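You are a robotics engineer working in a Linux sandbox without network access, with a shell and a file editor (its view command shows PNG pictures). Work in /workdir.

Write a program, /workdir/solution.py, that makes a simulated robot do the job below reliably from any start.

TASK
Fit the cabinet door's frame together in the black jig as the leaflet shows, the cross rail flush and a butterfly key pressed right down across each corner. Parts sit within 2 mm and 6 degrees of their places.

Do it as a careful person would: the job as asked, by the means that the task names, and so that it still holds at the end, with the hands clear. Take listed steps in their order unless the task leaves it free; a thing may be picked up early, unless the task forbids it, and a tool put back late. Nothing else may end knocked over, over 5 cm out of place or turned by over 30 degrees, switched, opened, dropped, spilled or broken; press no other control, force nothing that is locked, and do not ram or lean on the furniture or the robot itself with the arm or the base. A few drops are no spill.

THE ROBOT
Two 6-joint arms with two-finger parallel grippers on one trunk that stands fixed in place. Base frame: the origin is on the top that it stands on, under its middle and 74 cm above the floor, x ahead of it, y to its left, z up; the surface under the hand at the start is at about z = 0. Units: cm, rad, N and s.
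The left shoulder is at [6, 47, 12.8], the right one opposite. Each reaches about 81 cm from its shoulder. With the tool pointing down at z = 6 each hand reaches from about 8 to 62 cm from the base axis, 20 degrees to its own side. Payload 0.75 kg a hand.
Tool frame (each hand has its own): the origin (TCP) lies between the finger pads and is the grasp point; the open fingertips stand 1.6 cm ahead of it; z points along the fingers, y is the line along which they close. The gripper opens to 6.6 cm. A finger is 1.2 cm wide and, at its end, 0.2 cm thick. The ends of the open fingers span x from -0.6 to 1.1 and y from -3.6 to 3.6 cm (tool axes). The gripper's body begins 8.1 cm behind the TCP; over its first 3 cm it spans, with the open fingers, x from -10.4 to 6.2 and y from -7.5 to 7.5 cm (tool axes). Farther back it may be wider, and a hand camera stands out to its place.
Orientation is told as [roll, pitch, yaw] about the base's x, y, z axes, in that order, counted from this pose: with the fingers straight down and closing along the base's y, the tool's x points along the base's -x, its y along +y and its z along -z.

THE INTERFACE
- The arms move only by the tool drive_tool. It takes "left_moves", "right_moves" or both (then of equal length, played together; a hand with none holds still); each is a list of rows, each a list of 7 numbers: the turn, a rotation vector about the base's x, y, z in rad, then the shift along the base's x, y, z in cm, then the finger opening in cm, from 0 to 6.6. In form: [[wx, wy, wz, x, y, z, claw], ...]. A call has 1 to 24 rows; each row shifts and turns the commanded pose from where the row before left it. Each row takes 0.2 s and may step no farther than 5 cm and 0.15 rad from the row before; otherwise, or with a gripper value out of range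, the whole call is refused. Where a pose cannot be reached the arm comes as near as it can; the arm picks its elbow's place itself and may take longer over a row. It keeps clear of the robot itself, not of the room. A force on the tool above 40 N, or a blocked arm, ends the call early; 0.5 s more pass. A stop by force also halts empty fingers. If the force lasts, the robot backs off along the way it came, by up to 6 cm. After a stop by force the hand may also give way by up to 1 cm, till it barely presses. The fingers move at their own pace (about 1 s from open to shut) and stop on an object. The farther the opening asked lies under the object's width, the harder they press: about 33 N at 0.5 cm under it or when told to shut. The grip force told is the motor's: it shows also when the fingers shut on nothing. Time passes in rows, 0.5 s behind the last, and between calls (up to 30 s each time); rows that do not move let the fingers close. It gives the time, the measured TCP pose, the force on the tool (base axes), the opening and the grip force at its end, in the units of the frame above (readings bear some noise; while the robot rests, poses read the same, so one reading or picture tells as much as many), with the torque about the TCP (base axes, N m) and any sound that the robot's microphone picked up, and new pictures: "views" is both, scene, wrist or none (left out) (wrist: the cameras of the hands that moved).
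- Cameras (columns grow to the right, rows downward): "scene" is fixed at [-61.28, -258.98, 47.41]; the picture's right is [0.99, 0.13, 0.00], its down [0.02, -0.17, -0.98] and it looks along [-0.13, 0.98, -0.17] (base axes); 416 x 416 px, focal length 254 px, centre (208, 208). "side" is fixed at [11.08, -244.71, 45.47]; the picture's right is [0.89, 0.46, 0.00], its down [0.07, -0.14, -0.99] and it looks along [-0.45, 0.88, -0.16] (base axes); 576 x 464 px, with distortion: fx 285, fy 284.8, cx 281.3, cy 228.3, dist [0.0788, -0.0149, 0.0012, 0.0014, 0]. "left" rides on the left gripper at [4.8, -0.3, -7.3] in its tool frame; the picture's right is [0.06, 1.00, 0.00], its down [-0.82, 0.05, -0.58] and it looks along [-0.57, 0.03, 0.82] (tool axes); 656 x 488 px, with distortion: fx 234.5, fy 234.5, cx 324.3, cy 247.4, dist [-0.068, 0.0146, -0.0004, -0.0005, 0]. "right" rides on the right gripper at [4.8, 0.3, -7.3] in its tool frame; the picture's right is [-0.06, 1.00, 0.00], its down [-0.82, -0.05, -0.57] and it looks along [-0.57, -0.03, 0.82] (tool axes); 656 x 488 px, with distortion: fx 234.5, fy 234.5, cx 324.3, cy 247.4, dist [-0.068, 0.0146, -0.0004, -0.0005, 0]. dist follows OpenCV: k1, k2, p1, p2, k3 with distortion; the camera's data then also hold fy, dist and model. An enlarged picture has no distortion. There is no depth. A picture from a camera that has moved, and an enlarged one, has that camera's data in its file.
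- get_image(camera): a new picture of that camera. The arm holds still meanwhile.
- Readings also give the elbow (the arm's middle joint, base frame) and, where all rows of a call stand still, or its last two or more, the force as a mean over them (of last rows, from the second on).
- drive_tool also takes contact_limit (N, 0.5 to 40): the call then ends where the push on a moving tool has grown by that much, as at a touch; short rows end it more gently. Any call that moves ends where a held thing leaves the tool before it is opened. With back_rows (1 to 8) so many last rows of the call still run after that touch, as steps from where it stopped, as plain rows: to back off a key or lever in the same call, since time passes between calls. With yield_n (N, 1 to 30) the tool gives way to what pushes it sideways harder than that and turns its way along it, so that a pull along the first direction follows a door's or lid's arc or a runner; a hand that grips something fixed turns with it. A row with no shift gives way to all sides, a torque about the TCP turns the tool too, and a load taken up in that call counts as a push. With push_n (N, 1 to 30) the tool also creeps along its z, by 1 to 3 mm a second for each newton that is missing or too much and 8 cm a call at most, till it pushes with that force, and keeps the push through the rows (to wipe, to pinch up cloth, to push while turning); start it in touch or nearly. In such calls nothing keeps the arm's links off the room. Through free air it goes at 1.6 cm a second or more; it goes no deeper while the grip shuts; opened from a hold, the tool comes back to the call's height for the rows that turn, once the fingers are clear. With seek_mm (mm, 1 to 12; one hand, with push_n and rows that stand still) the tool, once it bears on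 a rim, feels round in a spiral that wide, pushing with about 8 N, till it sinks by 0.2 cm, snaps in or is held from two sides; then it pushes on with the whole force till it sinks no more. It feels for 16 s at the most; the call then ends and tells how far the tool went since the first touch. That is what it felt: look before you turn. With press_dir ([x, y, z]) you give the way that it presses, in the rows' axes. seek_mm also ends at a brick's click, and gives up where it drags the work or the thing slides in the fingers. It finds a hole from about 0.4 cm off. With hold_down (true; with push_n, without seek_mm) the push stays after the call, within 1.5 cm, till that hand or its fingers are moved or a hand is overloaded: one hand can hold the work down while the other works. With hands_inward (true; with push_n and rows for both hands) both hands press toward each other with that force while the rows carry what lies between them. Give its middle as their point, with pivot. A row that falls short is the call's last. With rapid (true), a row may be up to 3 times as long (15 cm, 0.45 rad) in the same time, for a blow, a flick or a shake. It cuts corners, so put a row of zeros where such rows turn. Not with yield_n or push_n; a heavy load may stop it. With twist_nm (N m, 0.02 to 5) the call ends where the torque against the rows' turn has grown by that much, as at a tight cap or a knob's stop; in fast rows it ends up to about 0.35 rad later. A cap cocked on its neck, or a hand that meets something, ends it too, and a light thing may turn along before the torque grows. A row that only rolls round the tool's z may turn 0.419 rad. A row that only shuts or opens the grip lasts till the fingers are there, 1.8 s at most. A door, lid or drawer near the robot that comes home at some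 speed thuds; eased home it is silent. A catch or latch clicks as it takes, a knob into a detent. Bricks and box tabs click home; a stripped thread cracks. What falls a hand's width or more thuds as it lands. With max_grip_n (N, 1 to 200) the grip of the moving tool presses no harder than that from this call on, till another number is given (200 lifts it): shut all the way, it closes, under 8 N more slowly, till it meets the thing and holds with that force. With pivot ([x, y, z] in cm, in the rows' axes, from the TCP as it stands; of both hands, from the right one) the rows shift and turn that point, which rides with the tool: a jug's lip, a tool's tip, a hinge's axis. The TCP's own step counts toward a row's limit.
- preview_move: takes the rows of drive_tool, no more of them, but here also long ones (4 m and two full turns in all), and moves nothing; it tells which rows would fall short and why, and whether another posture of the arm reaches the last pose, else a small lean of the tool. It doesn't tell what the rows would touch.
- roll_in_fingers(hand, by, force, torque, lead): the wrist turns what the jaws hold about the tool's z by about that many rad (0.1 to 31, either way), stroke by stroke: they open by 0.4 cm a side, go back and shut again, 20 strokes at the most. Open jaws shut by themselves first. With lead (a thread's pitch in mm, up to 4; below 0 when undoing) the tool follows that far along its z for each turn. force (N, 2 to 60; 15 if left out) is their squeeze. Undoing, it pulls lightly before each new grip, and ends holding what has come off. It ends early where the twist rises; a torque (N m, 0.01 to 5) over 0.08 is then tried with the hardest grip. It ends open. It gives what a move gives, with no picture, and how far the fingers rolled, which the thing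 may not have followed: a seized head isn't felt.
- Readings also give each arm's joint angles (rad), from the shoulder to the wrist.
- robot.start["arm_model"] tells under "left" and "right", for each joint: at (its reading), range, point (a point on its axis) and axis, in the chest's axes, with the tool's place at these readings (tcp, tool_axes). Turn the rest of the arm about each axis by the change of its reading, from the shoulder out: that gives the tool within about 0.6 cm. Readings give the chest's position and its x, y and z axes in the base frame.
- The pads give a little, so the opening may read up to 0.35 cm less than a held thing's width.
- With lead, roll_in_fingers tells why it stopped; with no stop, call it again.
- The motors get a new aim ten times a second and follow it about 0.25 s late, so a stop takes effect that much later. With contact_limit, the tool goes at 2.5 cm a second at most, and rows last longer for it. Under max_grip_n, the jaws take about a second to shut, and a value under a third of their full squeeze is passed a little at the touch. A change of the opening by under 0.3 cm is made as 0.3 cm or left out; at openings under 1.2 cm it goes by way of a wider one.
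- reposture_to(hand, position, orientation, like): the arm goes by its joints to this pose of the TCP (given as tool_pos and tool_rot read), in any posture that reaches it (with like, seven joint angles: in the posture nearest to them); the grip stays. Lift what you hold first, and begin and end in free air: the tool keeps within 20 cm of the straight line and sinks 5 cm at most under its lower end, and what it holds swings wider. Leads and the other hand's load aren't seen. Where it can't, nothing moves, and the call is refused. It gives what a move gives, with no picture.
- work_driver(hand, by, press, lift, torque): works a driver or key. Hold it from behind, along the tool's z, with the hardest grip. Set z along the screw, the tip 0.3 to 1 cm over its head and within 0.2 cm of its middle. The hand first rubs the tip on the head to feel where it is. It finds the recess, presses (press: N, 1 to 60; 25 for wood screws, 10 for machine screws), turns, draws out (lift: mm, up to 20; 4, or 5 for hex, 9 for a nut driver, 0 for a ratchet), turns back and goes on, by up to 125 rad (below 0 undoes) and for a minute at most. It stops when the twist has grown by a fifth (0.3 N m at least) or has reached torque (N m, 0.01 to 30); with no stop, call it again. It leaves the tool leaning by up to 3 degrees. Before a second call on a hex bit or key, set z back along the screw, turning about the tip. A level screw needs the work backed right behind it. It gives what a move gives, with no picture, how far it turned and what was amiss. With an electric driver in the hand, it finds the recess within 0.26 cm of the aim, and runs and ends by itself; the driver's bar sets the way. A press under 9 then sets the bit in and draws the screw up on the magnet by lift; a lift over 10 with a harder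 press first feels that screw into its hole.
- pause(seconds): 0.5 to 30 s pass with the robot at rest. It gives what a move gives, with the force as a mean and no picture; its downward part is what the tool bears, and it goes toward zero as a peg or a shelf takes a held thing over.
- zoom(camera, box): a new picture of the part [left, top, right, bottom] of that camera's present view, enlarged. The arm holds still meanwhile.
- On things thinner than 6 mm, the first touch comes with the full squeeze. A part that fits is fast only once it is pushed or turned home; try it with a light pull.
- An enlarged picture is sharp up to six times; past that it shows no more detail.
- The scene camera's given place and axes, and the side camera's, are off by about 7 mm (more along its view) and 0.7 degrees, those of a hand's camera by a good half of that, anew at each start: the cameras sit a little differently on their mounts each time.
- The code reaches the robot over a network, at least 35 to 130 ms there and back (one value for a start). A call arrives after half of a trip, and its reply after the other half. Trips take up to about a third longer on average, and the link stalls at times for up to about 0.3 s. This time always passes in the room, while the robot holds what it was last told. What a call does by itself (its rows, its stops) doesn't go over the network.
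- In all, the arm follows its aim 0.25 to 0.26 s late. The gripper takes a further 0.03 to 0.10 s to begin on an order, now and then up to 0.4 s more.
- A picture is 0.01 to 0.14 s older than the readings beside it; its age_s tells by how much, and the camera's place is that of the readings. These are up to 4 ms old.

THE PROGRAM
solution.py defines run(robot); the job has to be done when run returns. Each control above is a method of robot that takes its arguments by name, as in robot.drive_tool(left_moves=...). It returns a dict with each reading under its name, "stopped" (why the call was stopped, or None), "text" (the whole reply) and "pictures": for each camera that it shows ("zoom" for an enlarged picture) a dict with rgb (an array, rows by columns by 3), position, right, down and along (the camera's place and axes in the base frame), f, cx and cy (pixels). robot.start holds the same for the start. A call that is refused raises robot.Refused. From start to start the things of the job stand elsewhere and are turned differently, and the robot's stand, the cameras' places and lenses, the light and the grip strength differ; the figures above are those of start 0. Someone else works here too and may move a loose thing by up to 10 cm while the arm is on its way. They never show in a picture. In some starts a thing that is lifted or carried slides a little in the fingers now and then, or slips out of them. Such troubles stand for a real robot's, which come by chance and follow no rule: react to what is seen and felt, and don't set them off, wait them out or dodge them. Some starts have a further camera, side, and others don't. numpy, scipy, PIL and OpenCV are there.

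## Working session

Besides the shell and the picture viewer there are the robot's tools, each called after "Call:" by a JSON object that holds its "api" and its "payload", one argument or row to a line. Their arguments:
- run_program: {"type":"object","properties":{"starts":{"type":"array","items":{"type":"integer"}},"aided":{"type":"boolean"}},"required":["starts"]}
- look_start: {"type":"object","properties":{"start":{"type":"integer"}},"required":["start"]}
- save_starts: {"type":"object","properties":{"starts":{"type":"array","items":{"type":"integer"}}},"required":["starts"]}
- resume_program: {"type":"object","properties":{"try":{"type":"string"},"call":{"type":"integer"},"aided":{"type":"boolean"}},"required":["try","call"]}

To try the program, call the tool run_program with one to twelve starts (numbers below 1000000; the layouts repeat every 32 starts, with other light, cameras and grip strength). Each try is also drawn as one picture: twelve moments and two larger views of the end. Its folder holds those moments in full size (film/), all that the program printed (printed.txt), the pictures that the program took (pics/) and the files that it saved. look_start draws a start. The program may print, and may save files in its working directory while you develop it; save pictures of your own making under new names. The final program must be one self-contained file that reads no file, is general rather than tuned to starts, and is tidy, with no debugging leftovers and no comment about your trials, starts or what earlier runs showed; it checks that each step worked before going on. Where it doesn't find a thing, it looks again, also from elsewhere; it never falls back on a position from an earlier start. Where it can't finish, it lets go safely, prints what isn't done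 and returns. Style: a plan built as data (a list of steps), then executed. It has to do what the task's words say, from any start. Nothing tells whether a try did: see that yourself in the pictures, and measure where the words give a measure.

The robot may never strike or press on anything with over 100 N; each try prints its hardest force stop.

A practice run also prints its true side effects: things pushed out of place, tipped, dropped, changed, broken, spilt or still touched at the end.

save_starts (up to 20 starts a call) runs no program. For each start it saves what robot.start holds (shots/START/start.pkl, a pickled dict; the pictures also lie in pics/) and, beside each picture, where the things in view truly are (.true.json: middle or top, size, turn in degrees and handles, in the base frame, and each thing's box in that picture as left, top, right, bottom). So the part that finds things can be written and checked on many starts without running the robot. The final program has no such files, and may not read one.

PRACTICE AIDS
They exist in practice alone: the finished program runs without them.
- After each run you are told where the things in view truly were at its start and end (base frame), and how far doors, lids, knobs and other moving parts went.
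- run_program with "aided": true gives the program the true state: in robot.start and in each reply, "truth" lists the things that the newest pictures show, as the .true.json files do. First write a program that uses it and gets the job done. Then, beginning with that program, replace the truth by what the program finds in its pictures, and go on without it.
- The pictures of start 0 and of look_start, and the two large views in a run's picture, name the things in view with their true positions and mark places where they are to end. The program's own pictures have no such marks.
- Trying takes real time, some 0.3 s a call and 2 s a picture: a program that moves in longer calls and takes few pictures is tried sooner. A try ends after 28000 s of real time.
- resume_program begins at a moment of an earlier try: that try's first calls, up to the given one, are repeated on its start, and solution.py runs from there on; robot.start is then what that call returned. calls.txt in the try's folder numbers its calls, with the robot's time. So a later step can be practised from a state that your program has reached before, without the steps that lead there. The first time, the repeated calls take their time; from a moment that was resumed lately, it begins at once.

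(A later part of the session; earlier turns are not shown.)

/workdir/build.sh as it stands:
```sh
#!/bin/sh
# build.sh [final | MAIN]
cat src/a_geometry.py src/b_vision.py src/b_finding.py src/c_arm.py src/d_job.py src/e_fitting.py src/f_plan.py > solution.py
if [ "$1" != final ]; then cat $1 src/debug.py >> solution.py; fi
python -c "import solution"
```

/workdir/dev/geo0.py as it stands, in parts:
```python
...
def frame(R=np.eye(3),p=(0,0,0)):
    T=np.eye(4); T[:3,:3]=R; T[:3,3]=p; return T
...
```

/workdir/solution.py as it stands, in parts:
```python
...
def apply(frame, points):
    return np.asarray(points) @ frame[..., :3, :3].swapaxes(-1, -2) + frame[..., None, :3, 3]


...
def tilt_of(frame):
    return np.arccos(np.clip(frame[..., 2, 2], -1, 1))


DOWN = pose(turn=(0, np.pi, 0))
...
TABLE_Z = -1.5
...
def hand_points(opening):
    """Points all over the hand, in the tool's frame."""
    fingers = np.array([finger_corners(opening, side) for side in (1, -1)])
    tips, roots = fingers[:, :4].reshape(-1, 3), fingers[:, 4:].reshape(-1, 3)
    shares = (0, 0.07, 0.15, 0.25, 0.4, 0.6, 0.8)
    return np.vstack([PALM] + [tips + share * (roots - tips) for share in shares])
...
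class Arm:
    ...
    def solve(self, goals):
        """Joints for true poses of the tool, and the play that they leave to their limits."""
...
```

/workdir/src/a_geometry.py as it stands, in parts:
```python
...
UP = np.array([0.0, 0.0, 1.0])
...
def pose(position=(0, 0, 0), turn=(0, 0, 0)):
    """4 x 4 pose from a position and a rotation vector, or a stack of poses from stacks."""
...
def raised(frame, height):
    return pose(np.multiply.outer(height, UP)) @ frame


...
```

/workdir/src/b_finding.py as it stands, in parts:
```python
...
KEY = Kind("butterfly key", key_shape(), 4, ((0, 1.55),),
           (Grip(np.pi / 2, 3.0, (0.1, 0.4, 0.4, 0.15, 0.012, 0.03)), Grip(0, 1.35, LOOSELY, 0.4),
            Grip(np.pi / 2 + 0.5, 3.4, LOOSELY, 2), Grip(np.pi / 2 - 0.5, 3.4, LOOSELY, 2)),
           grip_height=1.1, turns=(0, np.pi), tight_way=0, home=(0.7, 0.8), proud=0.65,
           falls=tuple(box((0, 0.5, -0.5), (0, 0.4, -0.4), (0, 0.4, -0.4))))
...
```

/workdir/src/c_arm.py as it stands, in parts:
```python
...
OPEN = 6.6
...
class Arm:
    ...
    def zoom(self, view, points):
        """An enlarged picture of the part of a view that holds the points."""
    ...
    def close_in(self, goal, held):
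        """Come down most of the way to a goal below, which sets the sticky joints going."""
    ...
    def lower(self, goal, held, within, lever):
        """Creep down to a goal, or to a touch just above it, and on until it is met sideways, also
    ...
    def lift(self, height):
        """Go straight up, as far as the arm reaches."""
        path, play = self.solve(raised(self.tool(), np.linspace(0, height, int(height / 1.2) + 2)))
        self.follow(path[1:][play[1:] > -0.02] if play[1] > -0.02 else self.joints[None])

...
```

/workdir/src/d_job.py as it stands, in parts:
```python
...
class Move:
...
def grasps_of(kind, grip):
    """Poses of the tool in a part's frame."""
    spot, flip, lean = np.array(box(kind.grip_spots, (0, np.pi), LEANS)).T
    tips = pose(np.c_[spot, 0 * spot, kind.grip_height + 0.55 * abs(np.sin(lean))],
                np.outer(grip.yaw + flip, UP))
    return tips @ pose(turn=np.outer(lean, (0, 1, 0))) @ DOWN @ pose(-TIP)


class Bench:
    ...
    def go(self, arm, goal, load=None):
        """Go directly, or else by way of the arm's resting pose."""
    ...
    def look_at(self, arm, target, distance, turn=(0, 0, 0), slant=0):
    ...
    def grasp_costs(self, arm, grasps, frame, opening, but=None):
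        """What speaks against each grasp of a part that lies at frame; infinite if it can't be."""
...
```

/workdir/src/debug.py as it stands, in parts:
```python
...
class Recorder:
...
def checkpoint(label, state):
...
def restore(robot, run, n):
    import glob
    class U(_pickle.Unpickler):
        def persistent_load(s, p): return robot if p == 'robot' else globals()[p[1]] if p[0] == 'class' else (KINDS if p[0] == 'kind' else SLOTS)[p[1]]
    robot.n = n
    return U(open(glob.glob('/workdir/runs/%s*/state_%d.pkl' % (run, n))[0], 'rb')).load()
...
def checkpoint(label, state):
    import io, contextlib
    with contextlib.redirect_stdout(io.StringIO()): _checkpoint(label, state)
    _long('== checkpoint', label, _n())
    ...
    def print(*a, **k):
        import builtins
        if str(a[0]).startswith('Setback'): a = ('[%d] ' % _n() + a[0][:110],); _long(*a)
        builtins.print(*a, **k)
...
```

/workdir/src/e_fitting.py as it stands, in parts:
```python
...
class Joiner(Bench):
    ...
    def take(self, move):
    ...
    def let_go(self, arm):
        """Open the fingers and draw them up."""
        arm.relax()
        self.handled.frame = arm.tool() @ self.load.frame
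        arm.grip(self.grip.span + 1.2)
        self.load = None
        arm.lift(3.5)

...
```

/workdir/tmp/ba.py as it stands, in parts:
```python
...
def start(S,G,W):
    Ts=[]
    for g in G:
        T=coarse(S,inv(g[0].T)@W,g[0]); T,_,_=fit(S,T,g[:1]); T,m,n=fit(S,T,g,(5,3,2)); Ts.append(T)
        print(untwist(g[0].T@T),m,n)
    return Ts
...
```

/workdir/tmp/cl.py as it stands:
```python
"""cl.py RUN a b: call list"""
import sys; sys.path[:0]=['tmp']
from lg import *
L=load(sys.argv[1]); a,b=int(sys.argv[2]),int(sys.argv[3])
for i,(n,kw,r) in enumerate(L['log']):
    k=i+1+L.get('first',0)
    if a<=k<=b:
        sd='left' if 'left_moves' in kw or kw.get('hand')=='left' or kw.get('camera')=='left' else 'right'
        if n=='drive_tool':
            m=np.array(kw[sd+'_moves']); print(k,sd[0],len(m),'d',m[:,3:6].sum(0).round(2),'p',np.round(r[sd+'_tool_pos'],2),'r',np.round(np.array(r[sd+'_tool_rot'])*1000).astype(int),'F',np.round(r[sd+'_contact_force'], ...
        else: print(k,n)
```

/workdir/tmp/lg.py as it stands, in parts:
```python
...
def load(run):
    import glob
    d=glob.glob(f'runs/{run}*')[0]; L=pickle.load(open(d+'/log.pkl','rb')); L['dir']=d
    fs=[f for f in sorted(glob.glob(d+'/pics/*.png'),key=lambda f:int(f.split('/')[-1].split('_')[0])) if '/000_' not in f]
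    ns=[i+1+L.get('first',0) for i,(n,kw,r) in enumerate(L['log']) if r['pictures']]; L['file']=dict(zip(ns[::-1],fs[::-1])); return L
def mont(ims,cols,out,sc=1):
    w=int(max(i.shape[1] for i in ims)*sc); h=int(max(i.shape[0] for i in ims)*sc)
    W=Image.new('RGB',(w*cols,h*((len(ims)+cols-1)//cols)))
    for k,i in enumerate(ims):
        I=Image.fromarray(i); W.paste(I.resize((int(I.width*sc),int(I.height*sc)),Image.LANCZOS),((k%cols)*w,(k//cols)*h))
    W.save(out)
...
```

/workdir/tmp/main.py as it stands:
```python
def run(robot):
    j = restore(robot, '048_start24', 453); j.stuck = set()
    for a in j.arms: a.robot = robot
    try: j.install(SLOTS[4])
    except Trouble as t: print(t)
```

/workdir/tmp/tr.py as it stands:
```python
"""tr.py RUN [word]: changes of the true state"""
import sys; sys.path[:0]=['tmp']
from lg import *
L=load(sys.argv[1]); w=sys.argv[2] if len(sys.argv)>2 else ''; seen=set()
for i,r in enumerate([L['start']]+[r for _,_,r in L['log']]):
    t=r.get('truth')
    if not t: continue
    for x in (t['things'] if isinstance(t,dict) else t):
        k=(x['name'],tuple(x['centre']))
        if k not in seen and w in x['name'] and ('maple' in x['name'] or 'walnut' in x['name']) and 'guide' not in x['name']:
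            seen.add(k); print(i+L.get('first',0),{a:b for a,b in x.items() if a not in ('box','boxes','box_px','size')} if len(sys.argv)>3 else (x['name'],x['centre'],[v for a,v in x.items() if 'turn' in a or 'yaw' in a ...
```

```bash
cd /workdir && python tmp/cl.py 049_start24 453 472; python tmp/tr.py 049_start24 cross; cat runs/049_start24/long.txt; sed -i 's/j.stuck = set()/j.stuck = {SLOTS[4]}/' tmp/main.py; ./build.sh tmp/main.py
```

```text
454 l 24 d [ 1.45 -8.18 -7.88] p [27.78  6.23 13.7 ] r [  -21   -72 -2471] F [-5.   9.6 -2.2] w 6.54  
455 l 15 d [ 7.62 -6.83 -6.7 ] p [35.33 -0.8   7.22] r [   58   171 -3096] F [ 1.7 -0.7  2.6] w 6.54  
456 l 2 d [0. 0. 0.] p [35.25 -0.67  6.86] r [   47   166 -3098] F [0.1 1.7 1.8] w 1.36  
457 l 2 d [-4.26 -0.41  0.64] p [30.76 -1.32  6.33] r [   59   169 -3107] F [  5.6 -14.7  -1.4] w 1.36  
458 l 2 d [ 0.2   0.19 -0.71] p [30.95 -1.15  5.95] r [   63   183 -3101] F [  5.9 -12.6   0.3] w 1.36  
459 l 2 d [-0.02 -0.24 -0.68] p [31.05 -1.37  5.96] r [   80   190 -3100] F [ 2.2 -3.7  2.1] w 1.35  
460 l 2 d [-0.21  0.28 -0.73] p [31.03 -1.36  5.92] r [   84   189 -3098] F [ 2.8 -7.5  7.2] w 1.36  
461 l 11 d [ 0.12 -0.02 -0.16] p [31.17 -1.53  5.94] r [   96   189 -3089] F [ 1.7 -3.9  4.2] w 1.38  
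462 l 2 d [-0.57  0.49 -0.72] p [31.   -1.16  5.89] r [   77   174 -3096] F [-0.2  1.8  8. ] w 1.39  
463 l 11 d [-0.09  0.24 -0.17] p [30.72 -0.73  5.09] r [   51   168 -3105] F [ 2.3 -3.7  5.8] w 1.38  
464 l 2 d [-0.01  0.21 -0.71] p [30.7  -0.72  5.08] r [   51   168 -3105] F [ 0.7 -0.4  9.5] w 1.38  
465 l 2 d [-0.15  0.33 -0.71] p [30.69 -0.71  5.06] r [   52   168 -3105] F [ 2.5 -5.5 14.5] w 1.38  
466 l 2 d [-0.14  0.3  -0.7 ] p [30.67 -0.69  5.04] r [   58   169 -3107] F [-0.2  0.3 17.7] w 1.4  
467 l 5 d [ 1.01 -1.42  7.57] p [30.79 -0.81  8.37] r [   66   175 -3093] F [-0.4 -1.9 -5.5] w 1.36  
468 l 24 d [-1.09  2.23  9.82] p [29.7   1.12 19.44] r [  -66   -40 -1075] F [-5.7  8.5 -3.4] w 6.58  
469 l 15 d [ 3.89 -0.3   4.2 ] p [33.64  0.58 23.77] r [-150  -79   30] F [-3.3  4.8 -1.6] w 6.58  
470 get_image
471 l 14 d [-6.66 12.41 -5.03] p [27.11 13.09 18.99] r [-815 -348  209] F [ 2.4 -7.4  1.6] w 6.58  
472 get_image
453 ('walnut cross rail', [36.0, -0.1, 2.9], [-180.0, 4])
460 ('walnut cross rail', [36.0, -0.2, 2.9], [-180.0, 4])
463 ('walnut cross rail', [36.0, 0.0, 2.4], [179.0, 0])
== checkpoint cross rail 453
  [472] confirm cross rail True C0.75/555 C0.77/583 0.06 0.05 -0.01 0.000 0.009 -0.014
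```

Call:
{"api": "resume_program", "payload": {
  "try": "048_start24",
  "call": 453,
  "aided": true
}}

```text
start 24: the program ran to its end; ended at 764 s after 56 calls; force stops 0; side effects: none; picture: runs/050_start24/film.png
truly, at the start (base frame, cm): long maple rail middle [26.1, 21.7, 0.9], turned 7.0 degrees; long maple rail middle [45.0, 31.4, 0.9], turned 169.0 degrees; short maple side middle [57.5, -38.0, 0.9], turned 62.0 degrees; short maple side middle [26.4, -22.4, 0.9], turned -172.0 degrees; walnut cross rail middle [44.4, 41.4, 0.9], turned -167.0 degrees; walnut butterfly key middle [23.2, -31.3, 1.0], turned -88.0 degrees; walnut butterfly key middle [26.2, -46.7, 1.0], turned 36.0 degrees; walnut butterfly key middle [29.6, -31.4, 1.0], turned 84.0 degrees; walnut butterfly key middle [46.8, -31.7, 1.0], turned -116.0 degrees; cabinet door leaflet middle [61.9, 0.7, 13.3], turned -91.0 degrees; new sanding sleeve middle [31.0, 48.5, 3.8], turned -90.0 degrees
truly, at the end (base frame, cm): long maple rail middle [43.5, -0.1, 2.4], turned 90.0 degrees; long maple rail middle [28.5, 0.1, 2.4], turned -90.0 degrees; short maple side middle [35.9, -11.0, 2.4], turned 0.0 degrees; short maple side middle [36.1, 11.0, 2.4], turned 180.0 degrees; walnut cross rail middle [36.0, -0.1, 2.4], turned 179.0 degrees; walnut butterfly key middle [26.2, -46.7, 1.0], turned 36.0 degrees; walnut butterfly key middle [29.6, -31.4, 1.0], turned 84.0 degrees; walnut butterfly key middle [46.8, -31.7, 1.0], turned -116.0 degrees; maple guide bar middle [29.5, -82.0, 0.9], turned 0.0 degrees; cabinet door leaflet middle [61.9, 0.7, 13.3], turned -91.0 degrees; new sanding sleeve middle [31.0, 48.5, 3.8], turned -90.0 degrees
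c9/0 calls 509 real 31 s, cpu 3 s
```

```bash
cd /workdir && ./build.sh
```

```text
(no output)
```

Call:
{"api": "run_program", "payload": {
  "starts": [26,27,28,29,30,31],
  "aided": true
}}

```text
start 26: the program ran to its end; ended at 979 s after 677 calls; force stops 0; side effects: none; picture: runs/051_start26/film.png
truly, at the start (base frame, cm): long maple rail middle [31.6, 20.5, 0.9], turned -7.0 degrees; long maple rail middle [36.5, 28.6, 0.9], turned 3.0 degrees; short maple side middle [23.1, -26.3, 0.9], turned -24.0 degrees; short maple side middle [34.2, -45.9, 0.9], turned -162.0 degrees; walnut cross rail middle [40.8, 40.4, 0.9], turned -71.0 degrees; walnut butterfly key middle [35.5, -32.0, 1.0], turned -69.0 degrees; walnut butterfly key middle [41.3, -26.1, 1.0], turned 28.0 degrees; walnut butterfly key middle [47.8, -29.8, 1.0], turned 94.0 degrees; cabinet door leaflet middle [57.2, -3.5, 13.3], turned -90.0 degrees; new sanding sleeve middle [26.0, 48.5, 3.8], turned -90.0 degrees
truly, at the end (base frame, cm): long maple rail middle [23.5, 0.0, 2.4], turned -90.0 degrees; long maple rail middle [38.5, 0.0, 2.4], turned 90.0 degrees; short maple side middle [31.0, 11.0, 2.4], turned -180.0 degrees; short maple side middle [31.0, -11.0, 2.4], turned 0.0 degrees; walnut cross rail middle [31.0, 0.0, 2.4], turned 0.0 degrees; walnut butterfly key middle [23.7, -10.8, 3.1], turned 135.0 degrees; walnut butterfly key middle [38.3, -10.8, 3.1], turned 45.0 degrees; walnut butterfly key middle [38.3, 10.8, 3.1], turned -44.0 degrees; walnut butterfly key middle [23.7, 10.8, 3.1], turned -134.0 degrees; spindle knob middle [33.0, 66.0, 18.7], turned -90.0 degrees; worn sanding sleeve middle [33.0, 66.0, 12.4], turned -90.0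 degrees; new sanding sleeve middle [26.0, 48.5, 3.8], turned -90.0 degrees; maple guide bar middle [24.5, -82.0, 0.9], turned 0.0 degrees; blue scrap tray middle [29.0, 88.5, 1.8], turned -90.0 degrees; sanding machine leaflet middle [57.4, 87.5, 13.3], turned -90.0 degrees
[71] survey llsscbbbb tall 2 cal [6, 6]
l9/0 l9/0 s9/0 s13/0 s11/0 c12/0 b15/0 b11/3 b15/0 b7/1 b10/1 b10/0 b10/1 The frame is fitted together.
calls 677 real 454 s, cpu 70 s

start 27: the program ran to its end; ended at 1370 s after 845 calls; force stops 0; side effects: none; picture: runs/051_start27/film.png
truly, at the start (base frame, cm): long maple rail middle [24.9, 18.7, 0.9], turned 2.0 degrees; long maple rail middle [30.0, 28.2, 0.9], turned 1.0 degrees; short maple side middle [16.1, 3.3, 0.9], turned -82.0 degrees; short maple side middle [20.9, -18.3, 0.9], turned -19.0 degrees; walnut cross rail middle [51.8, 37.1, 0.9], turned 15.0 degrees; walnut butterfly key middle [25.2, -28.2, 1.0], turned -1.0 degrees; walnut butterfly key middle [39.1, -32.9, 1.0], turned 111.0 degrees; cabinet door leaflet middle [61.2, -1.7, 13.3], turned -89.0 degrees; new sanding sleeve middle [31.0, 48.5, 3.8], turned -90.0 degrees
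truly, at the end (base frame, cm): long maple rail middle [28.5, 0.0, 2.4], turned -90.0 degrees; long maple rail middle [43.5, 0.1, 2.4], turned 90.0 degrees; short maple side middle [36.0, 11.0, 2.4], turned -180.0 degrees; short maple side middle [35.9, -11.0, 2.4], turned 0.0 degrees; walnut cross rail middle [36.0, 0.1, 3.3], turned 1.0 degrees; walnut butterfly key middle [28.6, -10.8, 3.1], turned -46.0 degrees; spindle knob middle [38.0, 66.0, 18.7], turned -90.0 degrees; clamping washer middle [38.0, 66.0, 17.0], turned -90.0 degrees; worn sanding sleeve middle [38.0, 66.0, 12.4], turned -90.0 degrees; maple guide bar middle [29.5, -82.0, 0.9], turned 0.0 degrees; new sanding sleeve middle [31.0, 48.5, 3.8], turned -90.0 degrees; blue scrap tray middle [34.0, 88.5, 1.8], turned -90.0 degrees
[72] survey llsscbbbb tall 2 cal [6, 6]
l7/0 l11/0 s12/0 s15/1 [256] Setback in 'fit the cross rail': the left arm was stopped (stopped in row 13 (left hand): the held thing left 
[302] survey cbbbb tall 2 cal [12, 8]
c15/6 b10/0 b9/0 b10/0 b16/0 b8/0 b9/1 ?c ?c ?c [661] Setback in 'fit the near right key': the cross rail is not in its place
[709] survey c tall 2 cal [18, 18]
[709] Setback in 'fit the cross rail': no hand can take the cross rail to its place
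[757] survey c tall 2 cal [18, 20]
[757] Setback in 'fit the cross rail': no hand can take the cross rail to its place
[805] survey c tall 2 cal [18, 22]
?c ?c The frame is fitted together.
calls 845 real 632 s, cpu 103 s

start 28: the program ran to its end; ended at 1049 s after 678 calls; force stops 0; side effects: none; picture: runs/051_start28/film.png
truly, at the start (base frame, cm): long maple rail middle [35.7, 21.0, 0.9], turned -10.0 degrees; long maple rail middle [38.3, 31.1, 0.9], turned -2.0 degrees; short maple side middle [21.0, -19.8, 0.9], turned 16.0 degrees; short maple side middle [40.3, -28.7, 0.9], turned -179.0 degrees; walnut cross rail middle [46.7, 45.1, 0.9], turned 94.0 degrees; walnut butterfly key middle [10.8, -28.7, 1.0], turned 21.0 degrees; walnut butterfly key middle [17.8, -36.2, 1.0], turned -114.0 degrees; walnut butterfly key middle [23.9, -35.4, 1.0], turned 176.0 degrees; walnut butterfly key middle [37.9, -47.4, 1.0], turned 50.0 degrees; cabinet door leaflet middle [61.8, -1.6, 13.3], turned -92.0 degrees; new sanding sleeve middle [31.0, 48.5, 3.8], turned -90.0 degrees
truly, at the end (base frame, cm): long maple rail middle [43.5, -0.1, 2.4], turned 90.0 degrees; long maple rail middle [28.5, 0.0, 2.4], turned -90.0 degrees; short maple side middle [35.9, -11.0, 2.4], turned 0.0 degrees; short maple side middle [36.1, 11.0, 2.4], turned 180.0 degrees; walnut cross rail middle [36.0, -0.1, 2.4], turned 0.0 degrees; walnut butterfly key middle [43.3, 10.8, 3.1], turned -47.0 degrees; walnut butterfly key middle [28.6, -10.8, 3.1], turned 134.0 degrees; walnut butterfly key middle [28.7, 10.8, 3.1], turned -136.0 degrees; walnut butterfly key middle [43.2, -10.9, 3.1], turned 45.0 degrees; worn sanding sleeve middle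 [38.0, 66.0, 12.4], turned -90.0 degrees; new sanding sleeve middle [31.0, 48.5, 3.8], turned -90.0 degrees; maple guide bar middle [29.5, -82.0, 0.9], turned 0.0 degrees; blue scrap tray middle [34.0, 88.5, 1.8], turned -90.0 degrees
[71] survey llsscbbbb tall 2 cal [6, 6]
l11/1 l9/0 s10/0 s21/3 s21/0 c13/1 b9/0 b7/0 b9/0 b10/0 b15/7 b9/0 b7/0 The frame is fitted together.
calls 678 real 471 s, cpu 71 s

start 29: the program ran to its end; ended at 1011 s after 682 calls; force stops 0; side effects: none; picture: runs/051_start29/film.png
truly, at the start (base frame, cm): long maple rail middle [27.6, 21.5, 0.9], turned -11.0 degrees; long maple rail middle [29.4, 33.6, 0.9], turned -1.0 degrees; short maple side middle [27.2, -20.7, 0.9], turned 12.0 degrees; short maple side middle [32.6, -31.3, 0.9], turned -3.0 degrees; walnut cross rail middle [38.3, 42.8, 0.9], turned 28.0 degrees; walnut butterfly key middle [24.6, -43.5, 1.0], turned -35.0 degrees; walnut butterfly key middle [23.3, -37.2, 1.0], turned -66.0 degrees; walnut butterfly key middle [39.9, -39.5, 1.0], turned 53.0 degrees; cabinet door leaflet middle [56.2, 9.0, 13.3], turned -91.0 degrees
truly, at the end (base frame, cm): long maple rail middle [38.5, 0.0, 2.4], turned 90.0 degrees; long maple rail middle [23.5, 0.0, 2.4], turned -90.0 degrees; short maple side middle [31.0, 11.0, 2.4], turned -180.0 degrees; short maple side middle [31.0, -11.0, 2.4], turned 0.0 degrees; walnut cross rail middle [31.0, 0.0, 2.4], turned 0.0 degrees; walnut butterfly key middle [23.7, 10.8, 3.1], turned -135.0 degrees; walnut butterfly key middle [23.7, -10.8, 3.1], turned 135.0 degrees; walnut butterfly key middle [38.3, 10.9, 3.1], turned -45.0 degrees; worn sanding sleeve middle [33.0, 66.0, 12.4], turned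 -90.0 degrees; new sanding sleeve middle [26.0, 48.5, 3.8], turned -90.0 degrees; maple guide bar middle [24.5, -82.0, 0.9], turned 0.0 degrees; blue scrap tray middle [29.0, 88.5, 1.8], turned -90.0 degrees; sanding machine leaflet middle [57.3, 87.5, 13.3], turned -90.0 degrees
[71] survey llsscbbbb tall 2 cal [6, 6]
[74] Setback in 'fit the far rail': the long rail is no longer where it was
[115] survey llsscbbbb tall 2 cal [6, 6]
l9/0 l12/1 s8/0 s13/1 s21/1 c11/1 b11/0 b8/0 b10/0 b9/0 b13/1 b10/1 The frame is fitted together.
calls 682 real 435 s, cpu 47 s

start 30: the program ran to its end; ended at 1143 s after 763 calls; force stops 0; side effects: none; picture: runs/051_start30/film.png
truly, at the start (base frame, cm): long maple rail middle [31.2, 14.3, 0.9], turned 4.0 degrees; long maple rail middle [32.8, 23.0, 0.9], turned -179.0 degrees; short maple side middle [10.8, -14.3, 0.9], turned 11.0 degrees; short maple side middle [38.2, -37.0, 0.9], turned -173.0 degrees; walnut cross rail middle [44.8, 30.6, 0.9], turned -165.0 degrees; walnut butterfly key middle [25.1, -38.8, 1.0], turned -119.0 degrees; walnut butterfly key middle [38.8, -50.8, 1.0], turned 75.0 degrees; walnut butterfly key middle [56.8, -45.1, 1.0], turned 143.0 degrees; cabinet door leaflet middle [61.8, -2.2, 13.3], turned -93.0 degrees
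truly, at the end (base frame, cm): long maple rail middle [43.5, -4.9, 2.4], turned 90.0 degrees; long maple rail middle [28.5, -5.0, 2.4], turned -90.0 degrees; short maple side middle [35.9, 6.0, 2.4], turned -180.0 degrees; short maple side middle [36.0, -16.0, 2.4], turned 0.0 degrees; walnut cross rail middle [36.0, -5.0, 2.4], turned 0.0 degrees; walnut butterfly key middle [28.7, -15.8, 3.1], turned -45.0 degrees; walnut butterfly key middle [43.3, 5.9, 3.1], turned -43.0 degrees; walnut butterfly key middle [43.3, -15.8, 3.1], turned -135.0 degrees; walnut butterfly key middle [28.6, 5.8, 3.1], turned -135.0 degrees; spindle knob middle [38.0, 61.0, 18.7], turned -90.0 degrees; clamping washer middle [38.0, 61.0, 17.0], turned -90.0 degrees; worn sanding sleeve middle [38.0, 61.0, 12.4], turned -90.0 degrees; new sanding sleeve middle [31.0, 43.5, 3.8], turned -90.0 degrees; maple guide bar middle [29.5, -87.0, 0.9], turned 0.0 degrees; blue scrap tray middle [34.0, 83.5, 1.8], turned -90.0 degrees
[71] survey llsscbbbb tall 2 cal [6, 6]
l11/0 l8/0 s11/0 s20/4 s18/1 c10/0 c11/0 b9/0 b10/1 [471] Setback in 'fit the near left key': the butterfly key is no longer where it was
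[513] survey bbb tall 2 cal [14, 10]
b10/0 b9/1 b10/0 [655] Setback in 'fit the near right key': the butterfly key is no longer where it was
[699] survey b tall 2 cal [14, 14]
b10/0 The frame is fitted together.
calls 763 real 538 s, cpu 105 s

start 31: the program ran to its end; ended at 963 s after 649 calls; force stops 0; side effects: none; picture: runs/051_start31/film.png
truly, at the start (base frame, cm): long maple rail middle [36.8, 20.7, 0.9], turned 1.0 degrees; long maple rail middle [32.3, 27.7, 0.9], turned 1.0 degrees; short maple side middle [16.9, -20.6, 0.9], turned 0.0 degrees; short maple side middle [30.5, -27.4, 0.9], turned -177.0 degrees; walnut cross rail middle [35.3, 36.8, 0.9], turned 172.0 degrees; walnut butterfly key middle [17.4, -27.7, 1.0], turned 7.0 degrees; walnut butterfly key middle [14.9, -35.2, 1.0], turned 136.0 degrees; walnut butterfly key middle [29.5, -34.5, 1.0], turned -108.0 degrees; walnut butterfly key middle [41.0, -35.9, 1.0], turned 139.0 degrees; cabinet door leaflet middle [55.2, -6.7, 13.3], turned -96.0 degrees
truly, at the end (base frame, cm): long maple rail middle [23.5, -0.1, 2.4], turned -90.0 degrees; long maple rail middle [38.5, 0.0, 2.4], turned 90.0 degrees; short maple side middle [31.0, -11.0, 2.4], turned 0.0 degrees; short maple side middle [31.0, 11.0, 2.4], turned 180.0 degrees; walnut cross rail middle [31.0, 0.0, 2.4], turned 1.0 degrees; walnut butterfly key middle [23.7, 10.8, 3.1], turned -135.0 degrees; walnut butterfly key middle [23.6, -10.9, 3.1], turned -45.0 degrees; walnut butterfly key middle [38.3, 10.9, 3.1], turned 136.0 degrees; walnut butterfly key middle [38.3, -10.8, 3.1], turned 45.0 degrees; spindle knob middle [33.0, 66.0, 18.7], turned -90.0 degrees; clamping washer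 middle [33.0, 66.0, 17.0], turned -90.0 degrees; worn sanding sleeve middle [33.0, 66.0, 12.4], turned -90.0 degrees; new sanding sleeve middle [26.0, 48.5, 3.8], turned -90.0 degrees; maple guide bar middle [24.5, -82.0, 0.9], turned 0.0 degrees; blue scrap tray middle [29.0, 88.5, 1.8], turned -90.0 degrees; sanding machine leaflet middle [57.4, 87.5, 13.3], turned -90.0 degrees
[71] survey llsscbbbb tall 2 cal [6, 6]
l9/0 l10/0 s9/0 s16/1 s17/4 c12/0 b9/0 b12/1 b9/0 b10/1 b11/0 b13/0 The frame is fitted together.
calls 649 real 411 s, cpu 38 s
```

```bash
cd /workdir && grep -v checkpoint runs/051_start27/long.txt | cut -c1-250 | grep -i "cross\|setback\|survey\|C[01]\.\|settle True n 15"; python tmp/tr.py 051_start27 cross | tail -22
```

```text
[72] survey llsscbbbb tall 2 cal [6, 6]
  [229] settle True n 15 wig 1 0.1,-0.8,12.7(0) 0.2,-0.9,12.6(2) -0.4,-0.3,9.6(2) -0.2,-0.5,8.1(2) -0.5,-0.5,6.1(3) -0.5,-0.6,5.8(5) -1.9,-1.6,0.6*(1) -2.0,-1.6,0.5(4) 21 27 6 F 2 1 7
[237] cross rail left span 2.6 cost 0.5 lean 0.15 spot 0.0 
  [241] locate C0.80/288 -0.18 -0.00 -0.11 0.00
  [247] locate C0.71/263 0.01 0.03 -0.10 0.00
  [255] load w 2.5 C0.78/181 C0.87/180 C0.87/181 C0.47/178 0.026 0.080 0.130 0.000 0.020 -0.001
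[256] Setback in 'fit the cross rail': the left arm was stopped (stopped in row 13 (left hand): the held thing left 
  [302] entered cross rail C0.00/0 C0.00/0 C0.00/0 0.00 0.00 0.00 0.00 0.00 0.00 False
  [302] search cross rail 9 30 4 cpu 7 7.7 26.0 -1.7 t0.11
[302] survey cbbbb tall 2 cal [12, 8]
[302] cross rail left span 2.6 cost 1.7 lean 0.15 spot -1.5 
  [304] locate C0.75/225 0.18 -0.13 0.17 0.00
  [309] locate C0.77/220 -0.12 0.08 -0.04 0.00
  [317] load w 2.5 C0.57/156 C0.75/154 C0.66/148 C0.62/156 -0.072 -0.093 0.178 0.001 -0.037 -0.005
  [319] load w 2.5 C0.60/154 C0.64/151 C0.74/151 C0.62/155 0.348 0.054 -0.239 0.001 -0.069 -0.012
  [336] settle True n 15 wig 6 3.1,0.4,5.5*(1) 3.1,0.4,5.5(3) 3.0,0.3,5.4(5) 2.9,0.3,5.5*(7) 3.0,-0.2,4.7*(6) 2.6,-0.0,4.6*(8) 2.4,0.1,4.4*(10) 2.3,0.3,3.3*(10) -9 11 -28 F -0 -2 12
  [340] entered cross rail C0.71/219 C0.71/219 C0.71/224 0.28 0.01 0.73 -0.00 -0.07 0.01 True
  [362] confirm cross rail True C0.69/464 C0.64/588 -0.16 0.03 -0.13 -0.038 0.009 0.008
  [652] confirm cross rail False C0.55/567 C0.85/361 -0.30 -0.64 -0.82 -0.123 0.008 0.007
  [656] confirm cross rail False C0.63/588 C0.89/372 -0.20 -0.17 -0.54 -0.088 0.005 0.008
  [661] confirm cross rail False C0.75/588 C0.85/372 0.23 -0.24 -0.57 -0.083 0.016 0.006
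[661] Setback in 'fit the near right key': the cross rail is not in its place
  [709] entered cross rail C0.73/414 C0.56/588 C0.60/588 0.14 0.89 -0.39 0.35 0.01 0.01 False
  [709] search cross rail 0 -0 0 cpu 9 0.2 0.6 -0.8 t0.14
[709] survey c tall 2 cal [18, 18]
[709] Setback in 'fit the cross rail': no hand can take the cross rail to its place
  [757] entered cross rail C0.59/588 C0.58/588 C0.59/588 -0.11 -0.11 1.06 -0.06 -0.00 0.01 False
  [757] search cross rail 0 -0 0 cpu 9 0.2 0.8 -0.8 t0.22
[757] survey c tall 2 cal [18, 20]
[757] Setback in 'fit the cross rail': no hand can take the cross rail to its place
  [805] entered cross rail C0.62/588 C0.55/588 C0.64/588 -0.10 -0.07 0.97 -0.06 -0.01 -0.01 True
  [805] search cross rail 0 -0 0 cpu 9 -0.1 -0.1 1.0 t0.06
[805] survey c tall 2 cal [18, 22]
  [831] confirm cross rail False C0.60/584 C0.88/366 0.29 0.67 -1.15 0.055 -0.001 0.008
  [835] confirm cross rail True C0.61/588 C0.45/376 0.11 -0.10 0.09 -0.011 0.006 0.018
  [839] confirm cross rail False C0.60/486 C0.54/426 0.14 -0.03 -0.10 -0.004 -0.012 0.010
  [843] confirm cross rail True C0.62/588 C0.65/384 0.10 -0.11 0.05 -0.012 0.004 0.017
0 ('walnut cross rail', [51.8, 37.1, 0.9], [15.0, 0])
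253 ('walnut cross rail', [51.8, 37.2, 0.9], [16.0, 0])
254 ('walnut cross rail', [51.8, 37.2, 6.7], [15.0, 0])
256 ('walnut cross rail', [43.6, 25.9, 0.9], [-36.0, 180])
315 ('walnut cross rail', [43.6, 26.0, 1.0], [-36.0, 177])
316 ('walnut cross rail', [43.7, 25.9, 6.7], [-35.0, 177])
318 ('walnut cross rail', [36.0, 0.0, 6.3], [-1.0, 179])
320 ('walnut cross rail', [36.2, 0.1, 5.7], [1.0, 176])
321 ('walnut cross rail', [36.3, 0.2, 5.4], [1.0, 176])
322 ('walnut cross rail', [36.2, 0.2, 5.0], [1.0, 176])
323 ('walnut cross rail', [36.2, 0.2, 4.8], [1.0, 176])
324 ('walnut cross rail', [36.2, 0.1, 4.6], [1.0, 176])
325 ('walnut cross rail', [36.2, 0.2, 4.3], [1.0, 178])
326 ('walnut cross rail', [36.2, 0.1, 4.1], [1.0, 179])
329 ('walnut cross rail', [36.0, 0.1, 3.3], [0.0, 180])
336 ('walnut cross rail', [36.1, 0.1, 3.3], [0.0, 180])
434 ('walnut cross rail', [36.0, 0.0, 3.3], [0.0, 180])
```

```bash
cd /workdir && python - <<'EOF'
import sys; sys.path[:0]=['tmp']
from lg import *
L=load('051_start27')
ks=[k for k in sorted(L['file']) if 298<=k<=362]; print(ks)
ims=[np.array(Image.open(L['file'][k]).convert('RGB')) for k in (302,304,309,317,340,362)]
mont(ims,3,'tmp/a.png',0.9)
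EOF
```

```text
[300, 302, 304, 309, 317, 319, 340, 360, 362]
```

View /workdir/tmp/a.png

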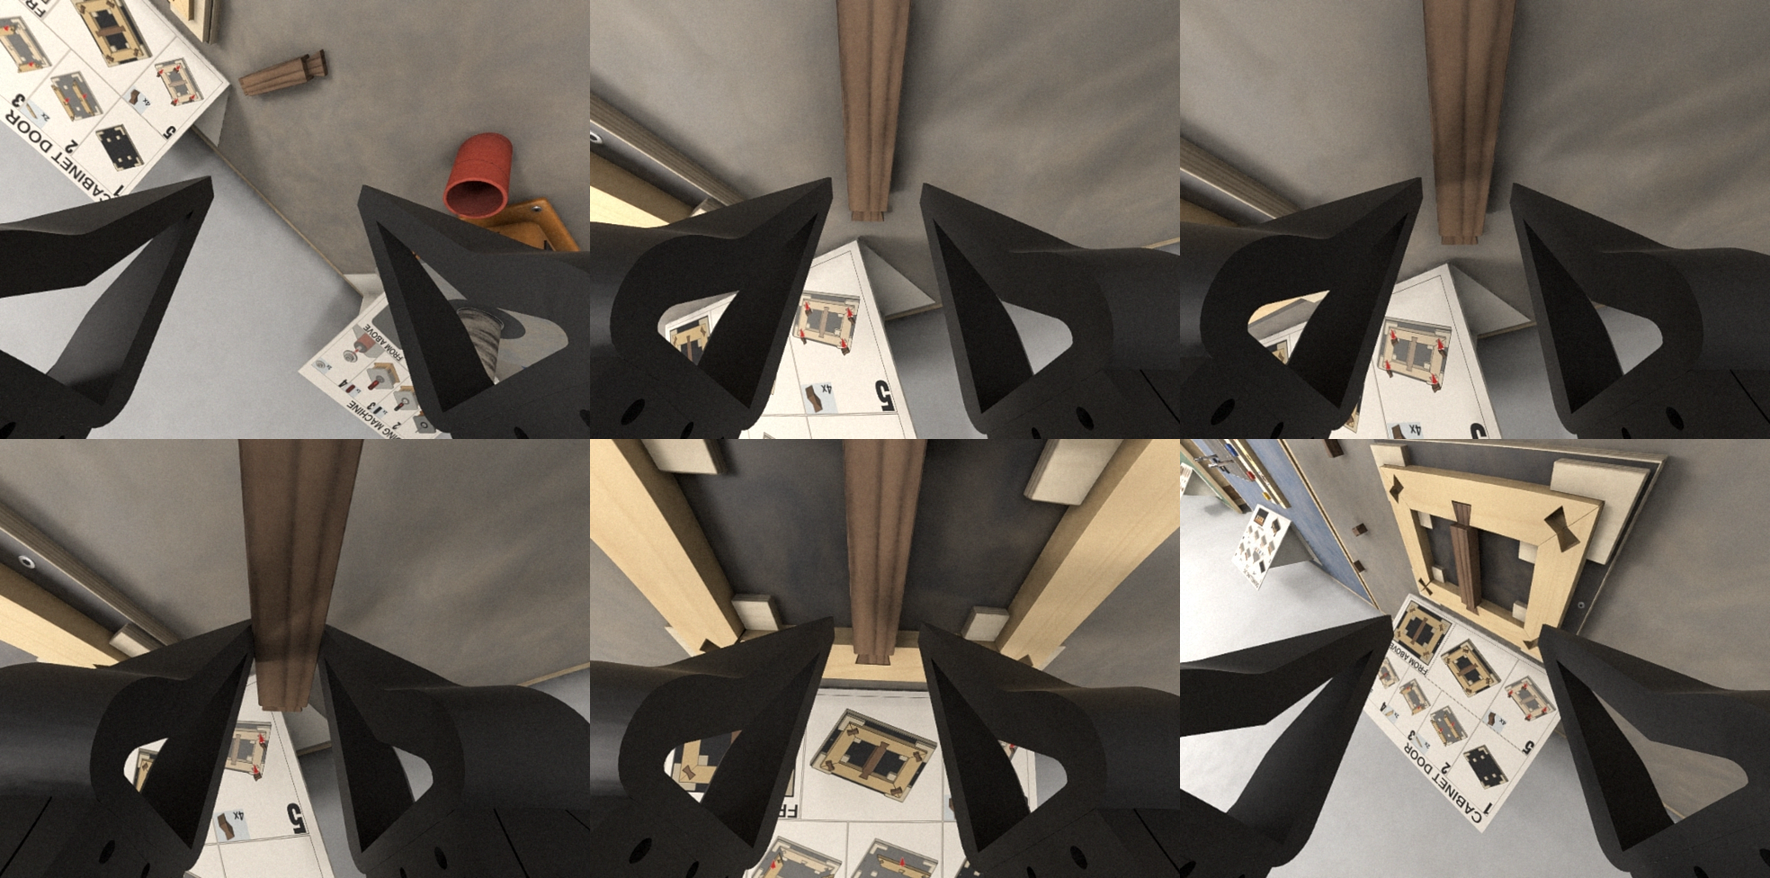

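```bash
cd /workdir && cat > tmp/so.py <<'EOF'
import sys,glob; sys.path[:0]=['tmp']
from lg import *
for d in sorted(glob.glob('runs/*/log.pkl')):
    if int(d.split('/')[1][:3])<int(sys.argv[1]): continue
    try: L=pickle.load(open(d,'rb'))
    except Exception as e: continue
    log=L['log']
    for i,(n,kw,r) in enumerate(log):
        if r.get('stopped') and 'held thing' in r['stopped']:
            def th(r):
                t=r.get('truth') or []
                return {(x['name'],tuple(x['centre'])):x for x in (t['things'] if isinstance(t,dict) else t) if 'maple' in x['name'] or 'walnut' in x['name']}
            old={}
            for q in log[:i]: old.update(th(q[2]))
            new=[x for k,x in th(r).items() if k not in th(log[i-1][2])]
            sd='left' if 'left_moves' in kw else 'right'
            print(d.split('/')[1],i+1,r['stopped'][:18],len(kw[sd+'_moves']),'tool',r[sd+'_tool_pos'],np.round(r[sd+'_tool_rot'],2),[(x['name'][-9:],x['centre'],[v for a,v in x.items() if 'turn' in a or 'yaw' in a or 'tilt' in a]) for x in new][:2])
EOF
python tmp/so.py 30; python - <<'EOF'
import pickle
s=pickle.load(open('/workdir/shots/0/start.pkl','rb'))
print(s['arm_model']['left'])
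import json,glob
print([t for t in json.load(open(glob.glob('/workdir/shots/0/pics/*right*.true.json')[0]))['things'] if 'key' in t['name']][:1])
EOF
```

```text
034_start0 234 stopped in row 14  24 tool [31.17, -59.86, 22.27] [0.07 0.32 1.2 ] [('aple side', [28.0, -62.8, 0.9], [52.0, 0])]
034_start2 261 stopped in row 5 ( 6 tool [45.42, 13.06, 7.03] [ 0.04  0.02 -0.57] [('ross rail', [45.3, 13.6, 0.9], [138.0, 0])]
037_start1 347 stopped in row 11  24 tool [41.29, 26.02, 7.62] [-0.05 -0.08 -1.26] [('ross rail', [42.7, 30.7, 0.9], [-54.0, 0])]
037_start2 513 stopped in row 9 ( 24 tool [28.44, -40.5, 7.54] [0.03 0.53 0.24] [('aple rail', [43.5, -24.9, 2.4], [90.0, 0]), ('aple rail', [28.5, -25.0, 2.4], [-90.0, 0])]
039_start0 260 stopped in row 6 ( 6 tool [26.78, 37.78, 7.84] [-0.04 -0.25  0.11] [('ross rail', [27.1, 36.6, 0.9], [-172.0, 0])]
046_start2 256 stopped in row 6 ( 6 tool [45.21, 13.19, 7.36] [ 0.03 -0.12 -0.58] [('ross rail', [44.2, 11.9, 0.9], [154.0, 0])]
046_start9 210 stopped in row 14  20 tool [28.05, 8.01, 7.34] [ 0.03 -0.   -0.45] [('aple side', [24.2, 5.3, 4.2], [138.0, 0])]
047_start17 127 stopped in row 5 ( 6 tool [13.82, -0.09, 7.72] [ 0.02 -0.22  1.54] [('aple rail', [14.7, -0.2, 0.9], [90.0, 0])]
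047_start17 445 stopped in row 6 ( 6 tool [42.09, 39.98, 8.02] [-0.03 -0.14 -1.36] [('ross rail', [40.6, 39.3, 0.9], [110.0, 0])]
047_start17 545 stopped in row 5 ( 6 tool [13.9, 1.08, 7.57] [ 0.08 -0.   -0.02] [('ross rail', [14.6, 0.1, 0.9], [0.0, 0])]
048_start23 165 stopped in row 6 ( 6 tool [20.02, -26.65, 7.96] [ 0.02 -0.04  0.73] [('aple side', [17.6, -25.2, 0.9], [48.0, 0])]
051_start27 256 stopped in row 13  24 tool [45.99, 29.58, 7.7] [-0.03  0.18 -0.78] [('ross rail', [43.6, 25.9, 0.9], [-36.0, 180])]
{'at': [1.10462, 0.60057, 0.0, 0.73147, 0.00175, 1.83329, 1.09519], 'range': [[-3.05433, 3.05433], [-1.81514, 1.22173], [0.0, 0.0], [0.03491, 3.10669], [-3.05433, 3.05433], [-1.8326, 2.19911], [-3.05433, 3.05433]], 'point': [[6.0, 47.0, -4.8], [6.0, 47.0, 0.0], [6.0, 47.0, 0.0], [15.83, 27.47, 21.39], [24.56, 10.11, 26.12], [28.93, 1.43, 28.48], [28.81, 1.64, 18.01]], 'axis': [[0.0, 0.0, -1.0], [0.8933, 0.4495, 0.0], [0.0, 0.0, 0.0], [0.8933, 0.4495, 0.0], [-0.4368, 0.8679, -0.2365], [0.8934, 0.4492, -0.0016], [0.0121, -0.0204, 0.9997]], 'slides': [False, False, False, False, False, False, False], 'tcp': [28.7, 1.84, 8.51], 'tool_axes': [[-0.9999, 0.0088, 0.0115], [0.009, 0.9998, 0.0203], [-0.0113, 0.0204, -0.9997]]}
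[{'name': 'walnut butterfly key', 'centre': [25.3, -38.2, 1.0], 'size': [3.0, 1.7, 2.0], 'yaw': 110.0, 'tilt': 0, 'foot_top_z': [0.0, 2.0], 'box': [156, 53, 200, 89]}]
```

```bash
cd /workdir && grep checkpoint runs/051_start31/long.txt; cat > tmp/main.py <<'EOF'
def run(robot):
    j = restore(robot, '051_start31', CALL)
    for a in j.arms: a.robot = robot
    arm = j.arms[1]
    keys = sorted(j.loose, key=lambda p: -p.frame[0, 3])
    part = keys[0]
    target = part.frame[:3, 3] + UP
    for yaw in (0, 1.5):
        v = j.look_at(arm, target + (0, 0, 0), 12, (0, 0, yaw), 0.7)
        arm.zoom(v, part.points)
    # tip it onto its flank
    gs = grasps_of(KEY, KEY.grips[0]); rolled = part.frame @ pose((0, 0, 0.84), (np.pi / 2, 0, 0)) @ pose((0, 0, -1))
    c1, c2 = j.grasp_costs(arm, gs, part.frame, 4.2, part), j.grasp_costs(arm, gs, raised(rolled, 0.3), 4.2, part)
    print(c1, c2)
    k = (c1 + c2).argmin()
    j.take(Move(0, part, arm, KEY.grips[0], gs[k], rolled))
    j.go(arm, raised(rolled, 5) @ inv(j.load.frame), j.load)
    arm.close_in(raised(rolled, .3), j.load.frame); arm.lower(raised(rolled, 0.1), j.load.frame, 0.5, 1)
    j.let_go(arm); arm.lift(6); arm.opening = OPEN
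    for yaw in (0, 1.5):
        v = j.look_at(arm, target, 12, (0, 0, yaw), 0.3)
        arm.zoom(v, part.points)
    checkpoint('rolled', j)
EOF
```

```text
== checkpoint far rail 71
== checkpoint gauge 91
== checkpoint near rail 109
== checkpoint gauge 129
== checkpoint left side 148
== checkpoint gauge 205
== checkpoint right side 230
== checkpoint gauge 252
== checkpoint cross rail 279
== checkpoint gauge 299
== checkpoint far left key 336
== checkpoint gauge 395
== checkpoint near left key 429
== checkpoint gauge 488
== checkpoint far right key 521
== checkpoint gauge 546
== checkpoint near right key 579
== checkpoint gauge 601
```

```bash
cd /workdir && sed -i 's/CALL/336/' tmp/main.py && ./build.sh tmp/main.py
```

```text
(no output)
```

Call:
{"api": "resume_program", "payload": {
  "try": "051_start31",
  "call": 336,
  "aided": true
}}

```text
start 31: the program ran to its end; ended at 561 s after 30 calls; force stops 0; side effects: door key is still touched; picture: runs/052_start31/film.png
truly, at the start (base frame, cm): long maple rail middle [36.8, 20.7, 0.9], turned 1.0 degrees; long maple rail middle [32.3, 27.7, 0.9], turned 1.0 degrees; short maple side middle [16.9, -20.6, 0.9], turned 0.0 degrees; short maple side middle [30.5, -27.4, 0.9], turned -177.0 degrees; walnut cross rail middle [35.3, 36.8, 0.9], turned 172.0 degrees; walnut butterfly key middle [17.4, -27.7, 1.0], turned 7.0 degrees; walnut butterfly key middle [14.9, -35.2, 1.0], turned 136.0 degrees; walnut butterfly key middle [29.5, -34.5, 1.0], turned -108.0 degrees; walnut butterfly key middle [41.0, -35.9, 1.0], turned 139.0 degrees; cabinet door leaflet middle [55.2, -6.7, 13.3], turned -96.0 degrees
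truly, at the end (base frame, cm): long maple rail middle [23.5, 0.0, 2.4], turned -90.0 degrees; long maple rail middle [38.5, 0.0, 2.4], turned 90.0 degrees; short maple side middle [30.9, -11.0, 2.4], turned 0.0 degrees; short maple side middle [30.9, 11.0, 2.4], turned 180.0 degrees; walnut cross rail middle [31.0, 0.0, 2.4], turned 0.0 degrees; walnut butterfly key middle [17.4, -27.7, 1.0], turned 7.0 degrees; walnut butterfly key middle [14.9, -35.2, 1.0], turned 136.0 degrees; walnut butterfly key middle [29.5, -34.5, 1.0], turned -108.0 degrees; walnut butterfly key middle [41.0, -35.9, 6.3], turned 139.0 degrees; spindle knob middle [33.0, 66.0, 18.7], turned -90.0 degrees; clamping washer middle [33.0, 66.0, 17.0], turned -90.0 degrees; worn sanding sleeve middle [33.0, 66.0, 12.4], turned -90.0 degrees; cabinet door leaflet middle [55.9, -6.6, 13.3], turned -94.0 degrees; new sanding sleeve middle [26.0, 48.5, 3.8], turned -90.0 degrees; blue scrap tray middle [29.0, 88.5, 1.8], turned -90.0 degrees
[  inf   inf   inf 0.376 0.09  0.    0.09  0.36  1.069 1.855 2.293 2.334 1.852 1.031 0.361 0.444   inf   inf   inf   inf   inf   inf] [inf inf inf inf inf inf inf inf inf inf inf inf inf inf inf inf inf inf inf inf inf inf]
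Traceback (most recent call last):
  File "solution.py", line 1580, in run
    try: _run(rec)
         ~~~~^^^^^
  File "solution.py", line 1536, in run
    j.go(arm, raised(rolled, 5) @ inv(j.load.frame), j.load)
    ~~~~^^^^^^^^^^^^^^^^^^^^^^^^^^^^^^^^^^^^^^^^^^^^^^^^^^^^
  File "solution.py", line 999, in go
    raise NoWay(f"the {arm.side} arm finds no way")
<run_path>.NoWay: the right arm finds no way
calls 366 real 21 s, cpu 3 s
```

```bash
cd /workdir && cat > tmp/mv.py <<'EOF'
"""mv.py FIRSTRUN: other things that moved"""
import sys,glob; sys.path[:0]=['tmp']
from lg import *
for d in sorted(glob.glob('runs/*/log.pkl')):
    if int(d.split('/')[1][:3])<int(sys.argv[1]): continue
    L=pickle.load(open(d,'rb')); last={}
    for i,r in enumerate([L['start']]+[r for _,_,r in L['log']]):
        t=r.get('truth') or []
        for x in (t['things'] if isinstance(t,dict) else t):
            if any(w in x['name'] for w in('maple rail','maple side','walnut')): continue
            p=(*x['centre'],x.get('yaw',0),x.get('tilt',0))
            if x['name'] in last and last[x['name']]!=p: print(d.split('/')[1],i+L.get('first',0),x['name'],last[x['name']],'->',p)
            last[x['name']]=p
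EOF
python tmp/mv.py 39
```

```text
052_start31 350 cabinet door leaflet (55.2, -6.7, 13.3, -96.0, 0) -> (55.2, -6.6, 13.3, -96.0, 0)
052_start31 352 cabinet door leaflet (55.2, -6.6, 13.3, -96.0, 0) -> (55.3, -6.6, 13.3, -96.0, 0)
052_start31 354 cabinet door leaflet (55.3, -6.6, 13.3, -96.0, 0) -> (55.5, -6.6, 13.3, -95.0, 0)
052_start31 356 cabinet door leaflet (55.5, -6.6, 13.3, -95.0, 0) -> (55.8, -6.6, 13.3, -95.0, 0)
052_start31 360 cabinet door leaflet (55.8, -6.6, 13.3, -95.0, 0) -> (55.9, -6.6, 13.3, -94.0, 0)
```

```bash
cd /workdir && cat > tmp/r2.py <<'EOF'
import sys; sys.path[:0]=['tmp']
from lg import *; import solution as S
from solution import *
class R: pass
j=S.restore(R(),'051_start31',336); arm=j.arms[1]
for part in j.loose:
  for sg in (1,-1):
    gs = grasps_of(KEY, KEY.grips[0]); rolled = part.frame @ pose((0, 0, 0.84), (sg*np.pi / 2, 0, 0)) @ pose((0, 0, -1))
    T=rolled@gs; k=np.argsort(tilt_of(T@DOWN))[:2]
    print(part.frame[:2,3], k, tilt_of(T[k]@DOWN), arm.solve(T[k])[1], apply(T[k],hand_points(4.2))[...,2].min(1)-TABLE_Z, j.grasp_costs(arm,gs,rolled,4.2,part)[k], j.grasp_costs(arm,gs,part.frame,4.2,part)[k], j.grasp_costs(j.arms[0],gs,rolled,4.2,part)[k])
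EOF
python tmp/r2.py; python - <<'EOF'
import sys; sys.path[:0]=['tmp']
from lg import *
L=load('052_start31')
ks=sorted(L['file']); print(ks)
ims=[np.array(Image.open(L['file'][k]).convert('RGB')) for k in ks[:4]]
mont([ims[1],ims[3]],2,'tmp/a.png',0.9)
EOF
```

```text
[ -1.131 -34.538] [11 10] [0.821 0.821] [0.495 0.318] [-1.032  0.435] [  inf 2.696] [2.249   inf] [inf inf]
[ -1.131 -34.538] [ 0 21] [0.821 0.821] [0.366 0.363] [-1.028  0.435] [  inf 2.694] [2.251 2.251] [inf inf]
[-15.803 -35.412] [11 10] [0.821 0.821] [0.62  0.011] [-1.028  0.441] [inf inf] [inf inf] [inf inf]
[-15.803 -35.412] [ 0 21] [0.82 0.82] [-0.116 -0.11 ] [-1.018  0.442] [inf inf] [  inf 2.252] [inf inf]
[ 10.236 -35.785] [11 10] [0.821 0.821] [0.301 0.188] [-1.031  0.434] [inf inf] [2.334 2.293] [inf inf]
[ 10.236 -35.785] [ 0 21] [0.821 0.821] [0.254 0.248] [-1.031  0.434] [  inf 2.696] [inf inf] [inf inf]
[-13.335 -27.998] [11 10] [0.821 0.821] [0.247 0.25 ] [-1.026  0.439] [inf inf] [3.227 2.25 ] [inf inf]
[-13.335 -27.998] [ 0 21] [0.821 0.821] [0.55  0.101] [-1.025  0.44 ] [  inf 3.881] [inf inf] [inf inf]
[339, 340, 343, 344, 348, 355, 365, 366]
```

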